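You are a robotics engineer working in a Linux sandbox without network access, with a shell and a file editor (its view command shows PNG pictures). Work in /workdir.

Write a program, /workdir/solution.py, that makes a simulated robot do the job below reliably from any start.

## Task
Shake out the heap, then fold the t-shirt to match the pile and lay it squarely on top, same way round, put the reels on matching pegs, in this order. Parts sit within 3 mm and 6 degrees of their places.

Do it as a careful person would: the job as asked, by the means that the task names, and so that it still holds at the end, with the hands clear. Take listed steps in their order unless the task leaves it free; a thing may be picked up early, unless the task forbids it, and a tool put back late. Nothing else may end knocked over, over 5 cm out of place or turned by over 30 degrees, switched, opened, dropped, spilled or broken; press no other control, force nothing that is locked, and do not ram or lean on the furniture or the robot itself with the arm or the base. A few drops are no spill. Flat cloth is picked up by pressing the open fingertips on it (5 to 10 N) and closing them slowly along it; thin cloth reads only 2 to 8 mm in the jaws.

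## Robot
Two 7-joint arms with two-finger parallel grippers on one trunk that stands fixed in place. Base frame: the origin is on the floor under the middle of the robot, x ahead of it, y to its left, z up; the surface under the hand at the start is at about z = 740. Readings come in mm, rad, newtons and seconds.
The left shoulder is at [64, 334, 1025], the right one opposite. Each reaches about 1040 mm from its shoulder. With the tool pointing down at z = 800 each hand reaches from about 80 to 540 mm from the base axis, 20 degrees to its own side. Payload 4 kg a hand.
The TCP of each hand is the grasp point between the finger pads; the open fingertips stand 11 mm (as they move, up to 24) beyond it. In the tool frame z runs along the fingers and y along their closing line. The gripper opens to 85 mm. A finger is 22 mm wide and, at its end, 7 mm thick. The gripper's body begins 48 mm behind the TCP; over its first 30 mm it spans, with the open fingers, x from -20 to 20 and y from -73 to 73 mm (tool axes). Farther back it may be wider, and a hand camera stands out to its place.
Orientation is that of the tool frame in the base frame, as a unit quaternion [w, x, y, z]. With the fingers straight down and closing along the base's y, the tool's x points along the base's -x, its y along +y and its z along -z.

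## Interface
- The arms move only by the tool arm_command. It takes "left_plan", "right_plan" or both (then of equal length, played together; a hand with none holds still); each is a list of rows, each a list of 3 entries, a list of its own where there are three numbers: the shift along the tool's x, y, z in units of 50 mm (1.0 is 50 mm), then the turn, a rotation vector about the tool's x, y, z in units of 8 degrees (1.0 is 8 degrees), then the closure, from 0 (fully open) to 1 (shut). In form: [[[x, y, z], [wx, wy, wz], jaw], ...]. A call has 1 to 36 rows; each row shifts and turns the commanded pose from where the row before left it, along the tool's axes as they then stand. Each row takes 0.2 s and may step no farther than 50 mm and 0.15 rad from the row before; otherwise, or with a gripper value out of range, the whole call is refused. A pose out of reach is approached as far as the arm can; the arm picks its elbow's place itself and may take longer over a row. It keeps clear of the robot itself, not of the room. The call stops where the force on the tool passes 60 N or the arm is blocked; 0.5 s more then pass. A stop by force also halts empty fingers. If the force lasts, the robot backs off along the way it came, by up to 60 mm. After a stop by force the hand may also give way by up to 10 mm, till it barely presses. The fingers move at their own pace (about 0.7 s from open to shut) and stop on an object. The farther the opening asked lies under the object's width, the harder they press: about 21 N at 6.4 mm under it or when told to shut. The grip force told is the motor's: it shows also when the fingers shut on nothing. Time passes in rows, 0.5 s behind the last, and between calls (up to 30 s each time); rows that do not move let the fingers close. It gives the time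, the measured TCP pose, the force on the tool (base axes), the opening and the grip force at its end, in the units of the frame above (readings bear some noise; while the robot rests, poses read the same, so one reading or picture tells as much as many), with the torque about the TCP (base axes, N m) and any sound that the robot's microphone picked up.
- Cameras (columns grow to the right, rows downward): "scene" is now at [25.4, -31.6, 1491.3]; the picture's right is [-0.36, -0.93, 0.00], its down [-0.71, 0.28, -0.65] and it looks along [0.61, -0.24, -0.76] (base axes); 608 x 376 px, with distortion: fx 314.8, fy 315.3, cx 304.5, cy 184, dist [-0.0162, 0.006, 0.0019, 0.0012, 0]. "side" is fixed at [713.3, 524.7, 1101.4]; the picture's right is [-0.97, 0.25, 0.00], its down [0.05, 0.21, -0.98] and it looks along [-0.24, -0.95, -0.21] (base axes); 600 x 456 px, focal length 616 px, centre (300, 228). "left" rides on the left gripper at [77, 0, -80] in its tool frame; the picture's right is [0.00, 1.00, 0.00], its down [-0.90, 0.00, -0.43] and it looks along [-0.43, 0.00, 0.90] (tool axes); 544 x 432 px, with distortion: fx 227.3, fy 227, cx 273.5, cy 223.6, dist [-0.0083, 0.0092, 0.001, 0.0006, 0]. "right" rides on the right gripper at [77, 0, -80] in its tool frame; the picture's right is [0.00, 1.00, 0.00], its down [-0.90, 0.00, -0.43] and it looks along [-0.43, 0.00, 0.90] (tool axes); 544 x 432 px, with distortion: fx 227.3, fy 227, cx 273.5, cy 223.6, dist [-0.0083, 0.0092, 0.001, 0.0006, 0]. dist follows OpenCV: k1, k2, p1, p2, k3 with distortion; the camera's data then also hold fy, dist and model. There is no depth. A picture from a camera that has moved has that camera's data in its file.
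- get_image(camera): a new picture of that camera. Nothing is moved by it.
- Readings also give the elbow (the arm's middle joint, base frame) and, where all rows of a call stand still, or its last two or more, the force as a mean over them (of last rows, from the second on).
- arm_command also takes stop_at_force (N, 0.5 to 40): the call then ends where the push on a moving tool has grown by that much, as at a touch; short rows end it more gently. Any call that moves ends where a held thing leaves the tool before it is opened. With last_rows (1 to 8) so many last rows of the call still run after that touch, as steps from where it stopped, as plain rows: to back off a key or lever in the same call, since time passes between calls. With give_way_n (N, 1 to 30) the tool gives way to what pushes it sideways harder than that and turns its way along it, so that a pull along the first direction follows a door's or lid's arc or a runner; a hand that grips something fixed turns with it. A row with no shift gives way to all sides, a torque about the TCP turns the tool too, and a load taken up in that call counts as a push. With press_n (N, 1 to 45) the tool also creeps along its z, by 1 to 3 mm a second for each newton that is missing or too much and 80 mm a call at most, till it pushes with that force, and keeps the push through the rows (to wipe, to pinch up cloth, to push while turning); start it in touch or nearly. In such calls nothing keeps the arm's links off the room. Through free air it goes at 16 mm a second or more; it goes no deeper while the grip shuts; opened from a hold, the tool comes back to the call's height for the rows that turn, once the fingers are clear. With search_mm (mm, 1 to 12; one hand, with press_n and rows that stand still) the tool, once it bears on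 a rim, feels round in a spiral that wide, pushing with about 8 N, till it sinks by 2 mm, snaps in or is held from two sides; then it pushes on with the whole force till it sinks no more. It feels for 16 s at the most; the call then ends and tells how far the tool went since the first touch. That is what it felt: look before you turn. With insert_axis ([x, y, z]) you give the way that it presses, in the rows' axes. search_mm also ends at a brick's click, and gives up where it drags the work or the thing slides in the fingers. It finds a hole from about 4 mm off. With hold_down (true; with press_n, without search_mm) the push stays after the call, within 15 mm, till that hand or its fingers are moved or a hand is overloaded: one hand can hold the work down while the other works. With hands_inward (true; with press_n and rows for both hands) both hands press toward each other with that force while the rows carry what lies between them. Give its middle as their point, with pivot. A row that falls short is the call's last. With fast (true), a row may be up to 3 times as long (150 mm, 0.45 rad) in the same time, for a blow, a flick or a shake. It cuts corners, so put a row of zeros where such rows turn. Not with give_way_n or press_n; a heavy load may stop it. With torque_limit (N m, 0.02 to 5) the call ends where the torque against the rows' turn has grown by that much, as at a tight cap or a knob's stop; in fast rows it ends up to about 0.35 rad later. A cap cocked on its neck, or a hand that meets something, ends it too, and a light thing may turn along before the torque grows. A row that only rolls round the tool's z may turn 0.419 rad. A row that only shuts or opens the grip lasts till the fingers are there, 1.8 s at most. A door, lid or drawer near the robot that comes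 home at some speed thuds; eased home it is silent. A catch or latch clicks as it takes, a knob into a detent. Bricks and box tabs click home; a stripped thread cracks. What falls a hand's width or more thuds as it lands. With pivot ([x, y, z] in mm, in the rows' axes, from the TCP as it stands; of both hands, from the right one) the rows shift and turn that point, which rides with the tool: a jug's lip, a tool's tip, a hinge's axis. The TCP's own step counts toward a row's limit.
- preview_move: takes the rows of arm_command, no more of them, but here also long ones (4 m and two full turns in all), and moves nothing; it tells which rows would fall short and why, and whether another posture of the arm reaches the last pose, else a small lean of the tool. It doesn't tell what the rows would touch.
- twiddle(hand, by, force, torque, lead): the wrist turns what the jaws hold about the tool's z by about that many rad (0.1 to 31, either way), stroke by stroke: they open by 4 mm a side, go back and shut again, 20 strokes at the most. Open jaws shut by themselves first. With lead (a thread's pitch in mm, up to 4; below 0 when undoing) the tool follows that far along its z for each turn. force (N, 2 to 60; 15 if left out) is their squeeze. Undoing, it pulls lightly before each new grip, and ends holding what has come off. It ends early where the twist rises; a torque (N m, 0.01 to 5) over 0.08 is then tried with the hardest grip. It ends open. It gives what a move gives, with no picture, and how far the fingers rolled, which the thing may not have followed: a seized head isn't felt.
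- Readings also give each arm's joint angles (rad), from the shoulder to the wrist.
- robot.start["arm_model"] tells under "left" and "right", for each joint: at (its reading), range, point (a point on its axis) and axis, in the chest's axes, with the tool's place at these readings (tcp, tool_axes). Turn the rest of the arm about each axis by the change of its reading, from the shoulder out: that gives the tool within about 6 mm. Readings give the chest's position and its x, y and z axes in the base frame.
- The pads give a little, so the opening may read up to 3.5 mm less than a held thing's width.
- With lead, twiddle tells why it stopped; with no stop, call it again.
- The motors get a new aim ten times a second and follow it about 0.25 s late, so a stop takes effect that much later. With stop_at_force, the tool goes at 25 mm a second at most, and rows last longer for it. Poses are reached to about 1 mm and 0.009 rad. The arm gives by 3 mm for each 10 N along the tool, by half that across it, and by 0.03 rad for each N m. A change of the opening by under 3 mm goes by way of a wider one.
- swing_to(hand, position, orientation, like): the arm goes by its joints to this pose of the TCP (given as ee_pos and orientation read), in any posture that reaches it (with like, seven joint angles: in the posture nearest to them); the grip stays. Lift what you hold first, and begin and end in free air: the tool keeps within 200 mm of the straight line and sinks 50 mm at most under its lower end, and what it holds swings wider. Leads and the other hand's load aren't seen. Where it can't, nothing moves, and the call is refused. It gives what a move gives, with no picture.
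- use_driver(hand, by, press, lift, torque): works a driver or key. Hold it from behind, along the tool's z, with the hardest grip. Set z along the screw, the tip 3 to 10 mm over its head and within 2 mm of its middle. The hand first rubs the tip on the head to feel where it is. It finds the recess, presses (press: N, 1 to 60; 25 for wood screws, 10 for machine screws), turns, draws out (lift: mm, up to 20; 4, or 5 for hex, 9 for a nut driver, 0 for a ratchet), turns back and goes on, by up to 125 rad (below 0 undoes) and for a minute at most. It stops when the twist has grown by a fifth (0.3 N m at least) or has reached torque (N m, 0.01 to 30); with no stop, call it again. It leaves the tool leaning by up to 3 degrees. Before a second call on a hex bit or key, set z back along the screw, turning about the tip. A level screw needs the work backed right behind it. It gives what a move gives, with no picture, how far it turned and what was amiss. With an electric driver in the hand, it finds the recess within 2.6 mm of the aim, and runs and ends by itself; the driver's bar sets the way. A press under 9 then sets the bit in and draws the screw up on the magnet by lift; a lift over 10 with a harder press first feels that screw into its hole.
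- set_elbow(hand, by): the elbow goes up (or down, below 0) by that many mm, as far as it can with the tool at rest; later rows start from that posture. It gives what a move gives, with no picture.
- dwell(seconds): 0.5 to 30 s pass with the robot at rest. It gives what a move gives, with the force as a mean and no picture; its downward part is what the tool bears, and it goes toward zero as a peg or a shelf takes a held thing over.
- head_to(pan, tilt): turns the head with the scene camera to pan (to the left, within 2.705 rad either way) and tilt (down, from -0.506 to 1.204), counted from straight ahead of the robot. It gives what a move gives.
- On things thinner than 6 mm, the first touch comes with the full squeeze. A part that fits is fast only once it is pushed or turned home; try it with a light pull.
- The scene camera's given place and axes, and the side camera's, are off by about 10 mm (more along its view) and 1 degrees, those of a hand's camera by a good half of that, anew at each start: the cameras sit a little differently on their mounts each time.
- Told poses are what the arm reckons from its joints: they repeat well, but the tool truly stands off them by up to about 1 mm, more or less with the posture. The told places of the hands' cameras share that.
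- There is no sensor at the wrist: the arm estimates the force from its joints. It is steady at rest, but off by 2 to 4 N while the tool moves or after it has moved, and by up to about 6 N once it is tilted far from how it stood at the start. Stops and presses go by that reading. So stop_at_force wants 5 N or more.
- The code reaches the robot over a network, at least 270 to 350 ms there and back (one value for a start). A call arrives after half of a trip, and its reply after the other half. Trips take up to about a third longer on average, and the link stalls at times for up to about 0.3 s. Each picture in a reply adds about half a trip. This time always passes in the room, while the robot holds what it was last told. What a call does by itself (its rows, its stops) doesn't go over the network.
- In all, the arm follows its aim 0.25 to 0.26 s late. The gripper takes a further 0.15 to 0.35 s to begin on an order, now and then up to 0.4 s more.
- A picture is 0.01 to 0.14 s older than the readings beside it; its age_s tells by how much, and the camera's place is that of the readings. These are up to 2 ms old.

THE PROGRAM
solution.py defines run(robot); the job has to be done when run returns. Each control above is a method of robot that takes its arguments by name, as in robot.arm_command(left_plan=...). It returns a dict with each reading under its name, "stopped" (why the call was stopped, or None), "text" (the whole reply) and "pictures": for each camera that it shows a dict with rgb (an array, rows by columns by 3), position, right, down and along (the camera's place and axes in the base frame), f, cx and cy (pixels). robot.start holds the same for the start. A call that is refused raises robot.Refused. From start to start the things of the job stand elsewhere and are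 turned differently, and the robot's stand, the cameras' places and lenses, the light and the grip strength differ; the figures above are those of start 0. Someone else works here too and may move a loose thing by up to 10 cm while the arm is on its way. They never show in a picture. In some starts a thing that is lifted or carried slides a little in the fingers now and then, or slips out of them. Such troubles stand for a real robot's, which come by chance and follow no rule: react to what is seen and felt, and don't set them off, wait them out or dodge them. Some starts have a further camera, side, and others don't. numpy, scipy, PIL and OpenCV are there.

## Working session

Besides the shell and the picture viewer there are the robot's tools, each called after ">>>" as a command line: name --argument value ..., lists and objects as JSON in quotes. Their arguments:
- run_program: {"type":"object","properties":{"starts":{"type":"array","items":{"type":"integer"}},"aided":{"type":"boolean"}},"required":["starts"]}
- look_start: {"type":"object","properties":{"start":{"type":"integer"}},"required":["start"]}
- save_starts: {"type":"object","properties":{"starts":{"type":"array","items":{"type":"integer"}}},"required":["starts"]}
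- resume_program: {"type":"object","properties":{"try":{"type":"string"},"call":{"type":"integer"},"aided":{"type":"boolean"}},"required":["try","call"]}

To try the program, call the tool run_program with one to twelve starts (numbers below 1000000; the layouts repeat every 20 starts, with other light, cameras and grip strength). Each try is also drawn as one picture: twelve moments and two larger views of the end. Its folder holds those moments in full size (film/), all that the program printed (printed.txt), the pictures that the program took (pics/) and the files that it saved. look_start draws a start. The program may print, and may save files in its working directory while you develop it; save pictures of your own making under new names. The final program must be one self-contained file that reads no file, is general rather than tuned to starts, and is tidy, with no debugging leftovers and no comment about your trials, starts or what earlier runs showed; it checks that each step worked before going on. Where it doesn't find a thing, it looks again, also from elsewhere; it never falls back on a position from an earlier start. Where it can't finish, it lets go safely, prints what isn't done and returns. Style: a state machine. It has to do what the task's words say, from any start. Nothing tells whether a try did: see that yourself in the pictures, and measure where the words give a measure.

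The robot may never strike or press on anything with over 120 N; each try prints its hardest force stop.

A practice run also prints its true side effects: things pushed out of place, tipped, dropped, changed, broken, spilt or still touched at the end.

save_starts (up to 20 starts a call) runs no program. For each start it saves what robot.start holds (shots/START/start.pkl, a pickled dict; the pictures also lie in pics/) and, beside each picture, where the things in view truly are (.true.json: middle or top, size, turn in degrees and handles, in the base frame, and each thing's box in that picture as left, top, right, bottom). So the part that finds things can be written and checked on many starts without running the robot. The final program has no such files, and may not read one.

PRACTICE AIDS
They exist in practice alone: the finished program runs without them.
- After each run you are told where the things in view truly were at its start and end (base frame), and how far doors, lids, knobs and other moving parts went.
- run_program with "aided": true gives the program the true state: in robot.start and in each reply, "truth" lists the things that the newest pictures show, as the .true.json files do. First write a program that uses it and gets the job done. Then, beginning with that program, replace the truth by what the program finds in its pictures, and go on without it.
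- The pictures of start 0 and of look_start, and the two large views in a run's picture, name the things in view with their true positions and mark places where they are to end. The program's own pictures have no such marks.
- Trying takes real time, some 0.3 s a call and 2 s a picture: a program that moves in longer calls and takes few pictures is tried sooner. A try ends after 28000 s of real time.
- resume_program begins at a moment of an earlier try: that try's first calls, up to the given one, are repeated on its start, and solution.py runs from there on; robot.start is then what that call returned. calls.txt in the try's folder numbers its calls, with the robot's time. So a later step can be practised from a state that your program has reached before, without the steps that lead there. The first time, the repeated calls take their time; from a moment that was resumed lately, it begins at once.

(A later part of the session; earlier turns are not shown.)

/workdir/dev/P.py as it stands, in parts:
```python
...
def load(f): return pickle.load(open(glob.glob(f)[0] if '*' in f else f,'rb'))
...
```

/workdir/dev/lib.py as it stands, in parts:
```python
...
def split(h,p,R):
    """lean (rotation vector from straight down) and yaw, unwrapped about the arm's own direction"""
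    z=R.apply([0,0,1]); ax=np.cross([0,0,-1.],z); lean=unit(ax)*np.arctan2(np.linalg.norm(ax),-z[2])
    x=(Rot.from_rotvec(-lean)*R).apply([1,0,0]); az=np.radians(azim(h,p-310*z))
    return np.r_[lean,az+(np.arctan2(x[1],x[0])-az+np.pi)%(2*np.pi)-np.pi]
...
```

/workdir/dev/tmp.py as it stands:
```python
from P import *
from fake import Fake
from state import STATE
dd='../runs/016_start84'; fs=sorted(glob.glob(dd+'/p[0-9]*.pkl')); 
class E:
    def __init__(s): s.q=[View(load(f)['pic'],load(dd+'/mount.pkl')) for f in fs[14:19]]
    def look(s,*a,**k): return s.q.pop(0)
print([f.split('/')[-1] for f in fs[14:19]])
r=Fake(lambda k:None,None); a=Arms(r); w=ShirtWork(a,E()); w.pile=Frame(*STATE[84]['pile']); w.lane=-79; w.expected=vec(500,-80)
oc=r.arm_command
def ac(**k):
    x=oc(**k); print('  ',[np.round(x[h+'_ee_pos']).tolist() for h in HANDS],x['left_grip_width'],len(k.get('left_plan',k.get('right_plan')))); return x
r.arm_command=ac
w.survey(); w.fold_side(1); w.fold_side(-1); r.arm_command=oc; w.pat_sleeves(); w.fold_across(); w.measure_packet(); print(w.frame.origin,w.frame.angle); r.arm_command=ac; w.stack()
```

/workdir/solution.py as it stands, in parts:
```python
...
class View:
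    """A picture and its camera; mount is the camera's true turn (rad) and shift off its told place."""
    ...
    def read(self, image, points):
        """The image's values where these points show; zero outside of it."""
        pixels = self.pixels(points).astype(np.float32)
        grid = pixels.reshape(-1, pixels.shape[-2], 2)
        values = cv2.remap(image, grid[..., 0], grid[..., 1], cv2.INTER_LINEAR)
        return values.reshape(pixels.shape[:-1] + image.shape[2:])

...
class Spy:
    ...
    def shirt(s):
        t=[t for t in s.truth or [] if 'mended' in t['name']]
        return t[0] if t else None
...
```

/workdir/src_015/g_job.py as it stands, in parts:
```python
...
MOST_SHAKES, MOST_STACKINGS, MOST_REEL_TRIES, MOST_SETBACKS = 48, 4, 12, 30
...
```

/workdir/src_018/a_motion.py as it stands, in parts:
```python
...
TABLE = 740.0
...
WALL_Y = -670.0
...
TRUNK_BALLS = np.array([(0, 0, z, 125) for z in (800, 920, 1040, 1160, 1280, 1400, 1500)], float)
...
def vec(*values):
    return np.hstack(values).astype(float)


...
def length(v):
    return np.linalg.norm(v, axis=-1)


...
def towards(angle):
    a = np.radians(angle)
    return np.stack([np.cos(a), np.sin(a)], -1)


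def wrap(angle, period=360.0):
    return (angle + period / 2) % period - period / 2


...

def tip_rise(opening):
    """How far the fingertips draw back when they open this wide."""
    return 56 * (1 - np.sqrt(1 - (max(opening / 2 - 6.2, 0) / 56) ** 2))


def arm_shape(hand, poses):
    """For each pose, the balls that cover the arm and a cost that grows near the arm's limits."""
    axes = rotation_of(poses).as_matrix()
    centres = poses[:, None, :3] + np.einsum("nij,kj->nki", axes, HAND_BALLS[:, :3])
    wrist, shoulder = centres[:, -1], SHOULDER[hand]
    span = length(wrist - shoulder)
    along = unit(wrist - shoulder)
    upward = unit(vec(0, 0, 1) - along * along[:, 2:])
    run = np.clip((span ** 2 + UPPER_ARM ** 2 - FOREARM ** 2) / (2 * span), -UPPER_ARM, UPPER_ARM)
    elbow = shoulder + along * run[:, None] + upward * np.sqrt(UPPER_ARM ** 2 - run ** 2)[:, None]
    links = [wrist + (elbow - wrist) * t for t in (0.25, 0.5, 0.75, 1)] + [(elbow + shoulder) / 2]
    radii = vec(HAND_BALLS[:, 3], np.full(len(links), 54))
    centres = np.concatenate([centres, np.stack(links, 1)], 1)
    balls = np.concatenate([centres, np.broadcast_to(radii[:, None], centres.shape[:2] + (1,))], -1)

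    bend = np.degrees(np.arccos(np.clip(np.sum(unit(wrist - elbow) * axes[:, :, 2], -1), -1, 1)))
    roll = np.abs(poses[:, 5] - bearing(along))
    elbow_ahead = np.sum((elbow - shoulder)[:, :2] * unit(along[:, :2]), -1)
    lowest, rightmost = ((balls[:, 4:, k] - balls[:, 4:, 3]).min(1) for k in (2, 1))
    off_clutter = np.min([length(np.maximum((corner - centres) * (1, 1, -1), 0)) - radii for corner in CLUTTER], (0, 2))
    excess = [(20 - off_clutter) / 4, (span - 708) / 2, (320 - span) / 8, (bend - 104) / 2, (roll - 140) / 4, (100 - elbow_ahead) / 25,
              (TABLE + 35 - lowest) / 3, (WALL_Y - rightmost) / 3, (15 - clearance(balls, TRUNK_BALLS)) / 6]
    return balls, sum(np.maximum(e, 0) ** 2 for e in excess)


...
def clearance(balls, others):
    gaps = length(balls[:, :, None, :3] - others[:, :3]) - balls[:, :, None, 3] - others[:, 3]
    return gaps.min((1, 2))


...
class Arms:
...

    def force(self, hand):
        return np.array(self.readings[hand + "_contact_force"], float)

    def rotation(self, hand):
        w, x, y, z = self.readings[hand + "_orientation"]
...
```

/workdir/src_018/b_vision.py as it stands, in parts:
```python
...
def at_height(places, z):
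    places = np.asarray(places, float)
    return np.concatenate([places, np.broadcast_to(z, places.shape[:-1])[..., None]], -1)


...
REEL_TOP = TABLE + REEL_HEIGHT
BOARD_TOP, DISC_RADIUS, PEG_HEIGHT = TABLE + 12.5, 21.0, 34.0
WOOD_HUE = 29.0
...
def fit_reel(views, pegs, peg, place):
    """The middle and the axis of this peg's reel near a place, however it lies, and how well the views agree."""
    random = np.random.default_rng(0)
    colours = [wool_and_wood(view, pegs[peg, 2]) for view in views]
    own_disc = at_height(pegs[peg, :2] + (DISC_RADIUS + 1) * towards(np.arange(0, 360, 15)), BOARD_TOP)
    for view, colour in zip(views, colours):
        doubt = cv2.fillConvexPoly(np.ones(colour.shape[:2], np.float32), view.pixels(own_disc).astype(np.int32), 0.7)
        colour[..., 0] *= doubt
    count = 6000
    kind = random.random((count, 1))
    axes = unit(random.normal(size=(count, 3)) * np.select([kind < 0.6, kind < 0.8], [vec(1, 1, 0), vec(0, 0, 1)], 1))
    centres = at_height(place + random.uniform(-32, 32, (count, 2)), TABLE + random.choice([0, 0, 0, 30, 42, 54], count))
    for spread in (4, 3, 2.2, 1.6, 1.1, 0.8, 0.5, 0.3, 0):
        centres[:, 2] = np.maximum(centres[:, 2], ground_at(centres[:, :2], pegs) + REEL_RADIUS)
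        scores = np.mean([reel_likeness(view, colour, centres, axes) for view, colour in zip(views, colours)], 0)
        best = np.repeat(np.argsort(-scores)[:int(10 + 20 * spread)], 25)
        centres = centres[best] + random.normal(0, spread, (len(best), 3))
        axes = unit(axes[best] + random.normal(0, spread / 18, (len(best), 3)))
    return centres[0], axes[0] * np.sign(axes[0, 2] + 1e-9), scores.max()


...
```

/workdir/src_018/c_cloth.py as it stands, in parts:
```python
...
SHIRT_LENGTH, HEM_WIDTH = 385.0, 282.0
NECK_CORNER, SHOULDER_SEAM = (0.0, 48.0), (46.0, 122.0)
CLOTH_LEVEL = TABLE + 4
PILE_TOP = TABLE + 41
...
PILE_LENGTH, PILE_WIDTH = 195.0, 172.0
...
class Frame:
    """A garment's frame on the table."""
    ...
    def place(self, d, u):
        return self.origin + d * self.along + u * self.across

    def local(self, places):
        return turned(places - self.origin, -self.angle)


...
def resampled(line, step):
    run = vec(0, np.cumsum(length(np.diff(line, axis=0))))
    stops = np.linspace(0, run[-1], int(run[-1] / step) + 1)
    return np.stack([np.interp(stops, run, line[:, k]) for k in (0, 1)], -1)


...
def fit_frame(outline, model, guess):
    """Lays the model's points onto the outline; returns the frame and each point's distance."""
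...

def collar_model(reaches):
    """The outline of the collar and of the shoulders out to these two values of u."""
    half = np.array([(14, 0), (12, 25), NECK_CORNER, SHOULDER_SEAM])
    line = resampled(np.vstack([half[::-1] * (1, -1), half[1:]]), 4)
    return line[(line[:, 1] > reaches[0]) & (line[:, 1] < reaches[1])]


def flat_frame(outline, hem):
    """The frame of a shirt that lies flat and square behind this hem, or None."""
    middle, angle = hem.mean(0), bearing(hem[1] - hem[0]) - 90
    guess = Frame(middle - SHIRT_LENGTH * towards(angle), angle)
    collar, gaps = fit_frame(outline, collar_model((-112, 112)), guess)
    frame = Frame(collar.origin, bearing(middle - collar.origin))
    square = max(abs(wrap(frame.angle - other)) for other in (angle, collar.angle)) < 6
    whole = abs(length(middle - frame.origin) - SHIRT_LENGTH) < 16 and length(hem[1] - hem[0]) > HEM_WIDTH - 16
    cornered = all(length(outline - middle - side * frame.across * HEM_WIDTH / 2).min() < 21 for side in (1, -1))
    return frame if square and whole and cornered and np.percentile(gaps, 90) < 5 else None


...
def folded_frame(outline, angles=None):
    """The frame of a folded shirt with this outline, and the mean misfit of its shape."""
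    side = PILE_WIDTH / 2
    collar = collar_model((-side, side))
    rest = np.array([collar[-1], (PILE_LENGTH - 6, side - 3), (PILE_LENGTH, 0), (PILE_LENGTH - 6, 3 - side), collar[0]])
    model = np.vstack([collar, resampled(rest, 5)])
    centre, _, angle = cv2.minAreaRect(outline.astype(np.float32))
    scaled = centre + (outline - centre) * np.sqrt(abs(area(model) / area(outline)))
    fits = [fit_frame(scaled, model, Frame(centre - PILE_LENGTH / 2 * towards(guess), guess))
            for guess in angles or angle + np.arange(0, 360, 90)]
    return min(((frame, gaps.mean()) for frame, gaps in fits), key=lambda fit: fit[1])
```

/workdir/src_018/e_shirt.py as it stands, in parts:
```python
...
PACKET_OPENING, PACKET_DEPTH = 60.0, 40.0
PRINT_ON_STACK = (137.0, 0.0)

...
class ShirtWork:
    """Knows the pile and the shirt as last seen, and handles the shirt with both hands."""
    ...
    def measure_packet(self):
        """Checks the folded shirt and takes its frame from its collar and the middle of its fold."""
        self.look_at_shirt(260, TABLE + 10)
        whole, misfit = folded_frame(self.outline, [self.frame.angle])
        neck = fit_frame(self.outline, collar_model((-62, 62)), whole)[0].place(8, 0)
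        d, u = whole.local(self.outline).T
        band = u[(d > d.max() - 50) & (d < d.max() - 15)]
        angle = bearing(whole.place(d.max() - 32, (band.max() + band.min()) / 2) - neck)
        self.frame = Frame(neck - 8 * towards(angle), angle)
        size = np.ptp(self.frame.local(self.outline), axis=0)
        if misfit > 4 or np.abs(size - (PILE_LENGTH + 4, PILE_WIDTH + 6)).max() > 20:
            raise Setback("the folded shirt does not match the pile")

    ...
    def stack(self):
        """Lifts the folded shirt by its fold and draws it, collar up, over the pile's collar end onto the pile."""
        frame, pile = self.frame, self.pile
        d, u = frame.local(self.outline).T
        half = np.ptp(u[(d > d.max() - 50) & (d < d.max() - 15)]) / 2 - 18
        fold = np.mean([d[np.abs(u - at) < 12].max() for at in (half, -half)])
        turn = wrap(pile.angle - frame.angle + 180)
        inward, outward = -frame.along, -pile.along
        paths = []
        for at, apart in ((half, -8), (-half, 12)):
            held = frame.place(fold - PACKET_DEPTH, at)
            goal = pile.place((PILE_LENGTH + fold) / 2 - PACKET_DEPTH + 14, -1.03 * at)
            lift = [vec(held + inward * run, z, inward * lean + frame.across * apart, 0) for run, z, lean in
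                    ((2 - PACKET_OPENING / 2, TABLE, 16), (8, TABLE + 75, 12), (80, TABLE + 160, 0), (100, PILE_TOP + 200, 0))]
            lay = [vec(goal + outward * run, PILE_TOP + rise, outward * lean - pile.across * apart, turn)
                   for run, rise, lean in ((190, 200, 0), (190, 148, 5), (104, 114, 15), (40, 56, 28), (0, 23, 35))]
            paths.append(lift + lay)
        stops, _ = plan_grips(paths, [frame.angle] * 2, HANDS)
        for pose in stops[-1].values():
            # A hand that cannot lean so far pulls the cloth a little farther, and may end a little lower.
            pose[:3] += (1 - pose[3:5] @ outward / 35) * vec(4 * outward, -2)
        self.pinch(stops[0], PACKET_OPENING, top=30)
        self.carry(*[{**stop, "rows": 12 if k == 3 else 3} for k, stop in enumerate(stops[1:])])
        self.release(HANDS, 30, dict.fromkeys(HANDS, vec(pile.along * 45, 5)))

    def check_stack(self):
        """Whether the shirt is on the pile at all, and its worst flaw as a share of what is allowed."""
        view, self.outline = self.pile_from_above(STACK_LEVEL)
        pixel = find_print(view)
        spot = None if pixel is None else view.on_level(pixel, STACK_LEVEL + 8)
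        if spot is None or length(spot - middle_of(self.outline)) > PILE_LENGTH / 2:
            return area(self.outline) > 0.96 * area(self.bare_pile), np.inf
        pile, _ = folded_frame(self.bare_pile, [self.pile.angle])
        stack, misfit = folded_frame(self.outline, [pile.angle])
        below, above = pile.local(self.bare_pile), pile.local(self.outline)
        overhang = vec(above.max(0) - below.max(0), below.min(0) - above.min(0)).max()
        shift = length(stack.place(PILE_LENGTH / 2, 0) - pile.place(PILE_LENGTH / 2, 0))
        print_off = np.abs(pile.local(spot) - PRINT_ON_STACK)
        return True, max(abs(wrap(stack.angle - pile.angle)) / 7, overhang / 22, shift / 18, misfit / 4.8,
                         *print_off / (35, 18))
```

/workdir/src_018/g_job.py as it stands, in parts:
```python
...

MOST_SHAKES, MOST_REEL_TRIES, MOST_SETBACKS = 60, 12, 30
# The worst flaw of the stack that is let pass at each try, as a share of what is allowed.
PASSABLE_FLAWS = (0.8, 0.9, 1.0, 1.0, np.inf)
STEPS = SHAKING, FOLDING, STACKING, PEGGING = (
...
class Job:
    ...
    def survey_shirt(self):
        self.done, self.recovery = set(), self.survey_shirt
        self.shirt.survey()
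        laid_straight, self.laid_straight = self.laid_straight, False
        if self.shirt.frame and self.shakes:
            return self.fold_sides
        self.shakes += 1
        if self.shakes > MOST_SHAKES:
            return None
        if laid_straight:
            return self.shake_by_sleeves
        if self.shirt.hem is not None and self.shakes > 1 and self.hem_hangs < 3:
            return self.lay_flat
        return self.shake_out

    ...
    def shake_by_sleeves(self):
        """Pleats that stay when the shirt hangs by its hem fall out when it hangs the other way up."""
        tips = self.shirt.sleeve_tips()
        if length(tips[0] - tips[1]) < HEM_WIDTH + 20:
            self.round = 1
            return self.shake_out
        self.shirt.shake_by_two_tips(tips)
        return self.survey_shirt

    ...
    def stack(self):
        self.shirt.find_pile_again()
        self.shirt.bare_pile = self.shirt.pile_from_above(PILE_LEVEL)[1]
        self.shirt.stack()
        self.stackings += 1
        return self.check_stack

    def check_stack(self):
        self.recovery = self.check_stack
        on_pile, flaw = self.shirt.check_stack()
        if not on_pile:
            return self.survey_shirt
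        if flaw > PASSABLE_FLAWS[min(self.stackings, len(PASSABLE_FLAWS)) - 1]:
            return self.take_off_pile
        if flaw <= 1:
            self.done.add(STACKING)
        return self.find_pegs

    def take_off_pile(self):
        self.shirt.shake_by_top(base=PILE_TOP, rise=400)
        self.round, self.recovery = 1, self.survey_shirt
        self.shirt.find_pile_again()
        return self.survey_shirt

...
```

```bash
cd /workdir; python - <<'EOF'
def edit(p,pairs):
    s=open(p).read()
    for a,b in pairs:
        assert s.count(a)==1,a
        s=s.replace(a,b)
    open(p,'w').write(s)
s=open('src/e_shirt.py').read()
a=s.index("        pile, _ = folded_frame(self.bare_pile, [self.pile.angle])")
s=s[:a]+'''        pile, _ = folded_frame(self.bare_pile, [self.pile.angle])
        stack, misfit = folded_frame(self.outline, [pile.angle])
        below, above = pile.local(self.bare_pile), pile.local(self.outline)
        overhang = vec(above.max(0) - below.max(0), below.min(0) - above.min(0)).max()
        shift = length(stack.place(PILE_LENGTH / 2, 0) - pile.place(PILE_LENGTH / 2, 0))
        d, u = stack.local(self.outline).T
        sides = [side * u[(side * u > 0) & (d > 25) & (d < PILE_LENGTH - 20)] for side in (1, -1)]
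        sticking_out = max(side.max() - np.median(side) for side in sides)
        collar_off = abs(pile.local(find_neck(self.outline, stack))[1])
        print_off = np.abs(pile.local(spot) - PRINT_ON_STACK)
        return True, max(abs(wrap(stack.angle - pile.angle)) / 7, overhang / 22, shift / 18, misfit / 6,
                         sticking_out / 15, collar_off / 21, *print_off / (35, 18))
'''
open('src/e_shirt.py','w').write(s)
edit('src/e_shirt.py',[
("neck = fit_frame(self.outline, collar_model((-62, 62)), whole)[0].place(8, 0)","neck = find_neck(self.outline, whole)"),
("self.frame = Frame(neck - 8 * towards(angle), angle)","self.frame = Frame(neck - NECK_DIP * towards(angle), angle)"),
("PACKET_DEPTH + 14, -1.03 * at)","PACKET_DEPTH + 14, 2.5 - 1.03 * at)"),
('''            lift = [vec(held + inward * run, z, inward * lean + frame.across * apart, 0) for run, z, lean in
                    ((2 - PACKET_OPENING / 2, TABLE, 16), (8, TABLE + 75, 12), (80, TABLE + 160, 0), (100, PILE_TOP + 200, 0))]
            lay = [vec(goal + outward * run, PILE_TOP + rise, outward * lean - pile.across * apart, turn)
                   for run, rise, lean in ((190, 200, 0), (190, 148, 5), (104, 114, 15), (40, 56, 28), (0, 23, 35))]
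''','''            lift = [vec(held + inward * run, TABLE + rise, inward * lean + frame.across * apart, 0)
                    for run, rise, lean in PACKET_LIFT]
            lay = [vec(goal + outward * run, PILE_TOP + rise, outward * lean - pile.across * apart, turn)
                   for run, rise, lean in PACKET_LAY]
'''),
("PRINT_ON_STACK =",'''# The ways of the grips as (run toward the collar, rise, lean): off the table, and down onto the pile.
PACKET_LIFT = ((2 - PACKET_OPENING / 2, 0, 16), (8, 75, 12), (80, 160, 0), (100, 241, 0))
PACKET_LAY = ((190, 200, 0), (190, 148, 5), (104, 114, 15), (40, 56, 28), (0, 23, 35))
PRINT_ON_STACK ='''),
])
edit('src/c_cloth.py',[
("NECK_CORNER, SHOULDER_SEAM = (0.0, 48.0), (46.0, 122.0)","NECK_DIP, NECK_CORNER, SHOULDER_SEAM = 14.0, (0.0, 48.0), (46.0, 122.0)"),
('''def collar_model(reaches):
    """The outline of the collar and of the shoulders out to these two values of u."""
    half = np.array([(14, 0), (12, 25), NECK_CORNER, SHOULDER_SEAM])''','''def collar_model(reach):
    """The outline of the collar and of the shoulders, this far to either side."""
    half = np.array([(NECK_DIP, 0), (NECK_DIP - 2, 25), NECK_CORNER, SHOULDER_SEAM])'''),
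('''    return line[(line[:, 1] > reaches[0]) & (line[:, 1] < reaches[1])]
''','''    return line[np.abs(line[:, 1]) < reach]


def find_neck(outline, guess):
    """The middle of the collar's edge, from the collar's own shape."""
    return fit_frame(outline, collar_model(62), guess)[0].place(NECK_DIP, 0)
'''),
("collar_model((-112, 112))","collar_model(112)"),
("collar_model((-side, side))","collar_model(side)"),
])
edit('src/g_job.py',[
("MOST_SHAKES, MOST_REEL_TRIES, MOST_SETBACKS = 60, 12, 30","MOST_SHAKES, MOST_STACKINGS, MOST_REEL_TRIES, MOST_SETBACKS = 60, 6, 12, 30"),
("PASSABLE_FLAWS = (0.8, 0.9, 1.0, 1.0, np.inf)","PASSABLE_FLAWS = (0.8, 0.85, 1.0)"),
("        self.done, self.recovery = set(), self.survey_shirt\n","        self.done, self.recovery = set(), self.check_stack if self.stackings else self.survey_shirt\n"),
('''        self.shirt.stack()
        self.stackings += 1
        return self.check_stack

    def check_stack(self):
        self.recovery = self.check_stack
''','''        self.stackings += 1
        self.recovery = self.check_stack
        self.shirt.stack()
        return self.check_stack

    def check_stack(self):
        """A shirt that does not lie neatly on the pile is taken off, shaken out and folded afresh."""
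        self.recovery = self.survey_shirt
'''),
('''        if flaw > PASSABLE_FLAWS[min(self.stackings, len(PASSABLE_FLAWS)) - 1]:
            return self.take_off_pile
        if flaw <= 1:
            self.done.add(STACKING)
''','''        if flaw > PASSABLE_FLAWS[:self.stackings][-1] and self.stackings < MOST_STACKINGS:
            return self.take_off_pile
        if flaw <= 1:
            self.done |= {SHAKING, FOLDING, STACKING}
'''),
("        self.round, self.recovery = 1, self.survey_shirt\n","        self.round = 1\n"),
])
s=open('src/a_motion.py').read()
open('src/a_motion.py','w').write('''"""Shakes out a t-shirt, folds it, lays it on the pile and puts the reels on the pegs of their colours.

The job is a state machine (Job, at the end); every step is checked in a picture or by the readings."""

'''+s)
EOF
cat src/[a-z]_*.py > solution.py; awk 'length>120{print FILENAME": "FNR": "length}' src/*.py; python -m pyflakes solution.py 2>&1 | head; cd dev; python tmp.py | tail -9
cat > ck2.py <<'EOF'
from P import *
for dd in sys.argv[1:]:
  for f in sorted(glob.glob(dd+'/check*.pkl'),key=lambda f:int(f.split('check')[1][:-4])):
    k=int(f.split('check')[1][:-4]); bare,outline,o,a=load(f); d=load(f'{dd}/p{k:02d}_left*')
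    w=ShirtWork(None,None); w.pile=Frame(o,a); w.bare_pile=bare; w.pile_from_above=lambda z:(View(d['pic']),outline)
    print(dd.split('start')[1],round(w.check_stack()[1],2),end=' | ')
EOF
python ck2.py ../runs/015_start* ../runs/016_start* ../runs/018_start*
```

```text
src/a_motion.py: 122: 135
src/b_vision.py: 263: 121
src/c_cloth.py: 162: 121
python3.13: No module named pyflakes
   [[409.0, -54.0, 926.0], [673.0, -91.0, 930.0]] 26.000000000000004 6
[329.91291518 -82.38972648] 0.09207519255889451
   [[516.0, -16.0, 794.0], [516.0, -147.0, 795.0]] 60.00000000000001 4
   [[516.0, -16.0, 765.0], [516.0, -147.0, 795.0]] 60.00000000000001 3
   [[516.0, -16.0, 765.0], [516.0, -147.0, 765.0]] 60.00000000000001 3
   [[516.0, -16.0, 758.0], [516.0, -147.0, 758.0]] 3 6
   [[368.0, 345.0, 826.0], [370.0, 204.0, 824.0]] 3 33
   [[368.0, 345.0, 826.0], [370.0, 204.0, 824.0]] 30.000000000000007 1
   [[329.0, 345.0, 945.0], [327.0, 200.0, 942.0]] 30.000000000000007 6
60 1.42 | 60 0.84 | 62 0.74 | 63 0.37 | 64 0.81 | 66 1.15 | 66 0.68 | 67 0.73 | 69 0.89 | 69 1.53 | 70 0.62 | 73 0.61 | 76 1.04 | 79 0.77 | 80 0.81 | 81 0.81 | 81 0.88 | 83 1.24 | 84 0.8 | 85 1.25 | 86 1.18 | 86 1.33 | 87 0.82 | 87 0.96 | 88 0.75 | 90 0.83 | 90 0.69 | 91 1.24 | 94 0.95 | 100 0.43 | 101 0.75 | 102 0.65 | 103 0.66 | 104 0.59 | 105 0.77 | 106 0.46 | 107 0.55 | 108 0.65 | 110 0.68 | 111 0.7 | 116 0.47 | 
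```

```bash
cd /workdir; python - <<'EOF'
def edit(p,pairs):
    s=open(p).read()
    for a,b in pairs:
        assert s.count(a)==1,a
        s=s.replace(a,b)
    open(p,'w').write(s)
edit('src/a_motion.py',[('''    excess = [(20 - off_clutter) / 4, (span - 708) / 2, (320 - span) / 8, (bend - 104) / 2, (roll - 140) / 4, (100 - elbow_ahead) / 25,
              (TABLE + 35 - lowest) / 3, (WALL_Y - rightmost) / 3, (15 - clearance(balls, TRUNK_BALLS)) / 6]
''','''    excess = [(span - 708) / 2, (320 - span) / 8, (bend - 104) / 2, (roll - 140) / 4, (100 - elbow_ahead) / 25,
              (TABLE + 35 - lowest) / 3, (WALL_Y - rightmost) / 3, (20 - off_clutter) / 4,
              (15 - clearance(balls, TRUNK_BALLS)) / 6]
''')])
edit('src/b_vision.py',[('''    centres = at_height(place + random.uniform(-32, 32, (count, 2)), TABLE + random.choice([0, 0, 0, 30, 42, 54], count))
''','''    places = place + random.uniform(-32, 32, (count, 2))
    centres = at_height(places, TABLE + random.choice([0, 0, 0, 30, 42, 54], count))
''')])
edit('src/c_cloth.py',[('''    rest = np.array([collar[-1], (PILE_LENGTH - 6, side - 3), (PILE_LENGTH, 0), (PILE_LENGTH - 6, 3 - side), collar[0]])
    model = np.vstack([collar, resampled(rest, 5)])
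''','''    fold = [(PILE_LENGTH - 6, side - 3), (PILE_LENGTH, 0), (PILE_LENGTH - 6, 3 - side)]
    model = np.vstack([collar, resampled(np.array([collar[-1], *fold, collar[0]]), 5)])
''')])
EOF
cat src/[a-z]_*.py > solution.py; python - <<'EOF'
import ast,re,collections
src=open('/workdir/solution.py').read(); t=ast.parse(src)
words=collections.Counter(re.findall(r'[A-Za-z_][A-Za-z_0-9]*',src))
defs=[n.name for n in ast.walk(t) if isinstance(n,(ast.FunctionDef,ast.ClassDef))]+[n.id for n in ast.walk(t) if isinstance(n,ast.Name) and isinstance(n.ctx,ast.Store)]+[n.attr for n in ast.walk(t) if isinstance(n,ast.Attribute) and isinstance(n.ctx,ast.Store)]+[a.arg for n in ast.walk(t) if isinstance(n,ast.arguments) for a in n.args]
print('once:',sorted({d for d in defs if words[d]<2}))
import builtins,symtable
g={n for n in dir(builtins)}; ns={}; exec(src,ns); 
def walk(s):
    for x in s.get_symbols():
        if x.is_global() and x.is_referenced() and x.get_name() not in ns and x.get_name() not in g: print('undefined',x.get_name())
    for c in s.get_children(): walk(c)
walk(symtable.symtable(src,'s','exec')); print(len(src.split('\n')))
EOF
cd dev; python tmp.py | tail -3; cp -r ../src ../src_019
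```

```text
once: ['PEG_HEIGHT', 'force', 'tip_rise']
undefined z
undefined tilt
undefined x
undefined y
1723
   [[368.0, 345.0, 826.0], [370.0, 204.0, 824.0]] 3 33
   [[368.0, 345.0, 826.0], [370.0, 204.0, 824.0]] 30.000000000000007 1
   [[329.0, 345.0, 945.0], [327.0, 200.0, 942.0]] 30.000000000000007 6
```

```bash
cd /workdir; python - <<'EOF'
def edit(p,pairs):
    s=open(p).read()
    for a,b in pairs:
        assert s.count(a)==1,a
        s=s.replace(a,b)
    open(p,'w').write(s)
edit('src/a_motion.py',[('''def tip_rise(opening):
    """How far the fingertips draw back when they open this wide."""
    return 56 * (1 - np.sqrt(1 - (max(opening / 2 - 6.2, 0) / 56) ** 2))


''',''),('''    def force(self, hand):
        return np.array(self.readings[hand + "_contact_force"], float)

''','')])
edit('src/b_vision.py',[("BOARD_TOP, DISC_RADIUS, PEG_HEIGHT = TABLE + 12.5, 21.0, 34.0","BOARD_TOP, DISC_RADIUS = TABLE + 12.5, 21.0")])
EOF
cat src/[a-z]_*.py > solution.py; cd dev; python tmp.py | tail -1; rm -rf ../src_019; cp -r ../src ../src_019; cp ../solution.py ../solution_019.py
```

```text
   [[329.0, 345.0, 945.0], [327.0, 200.0, 942.0]] 30.000000000000007 6
```

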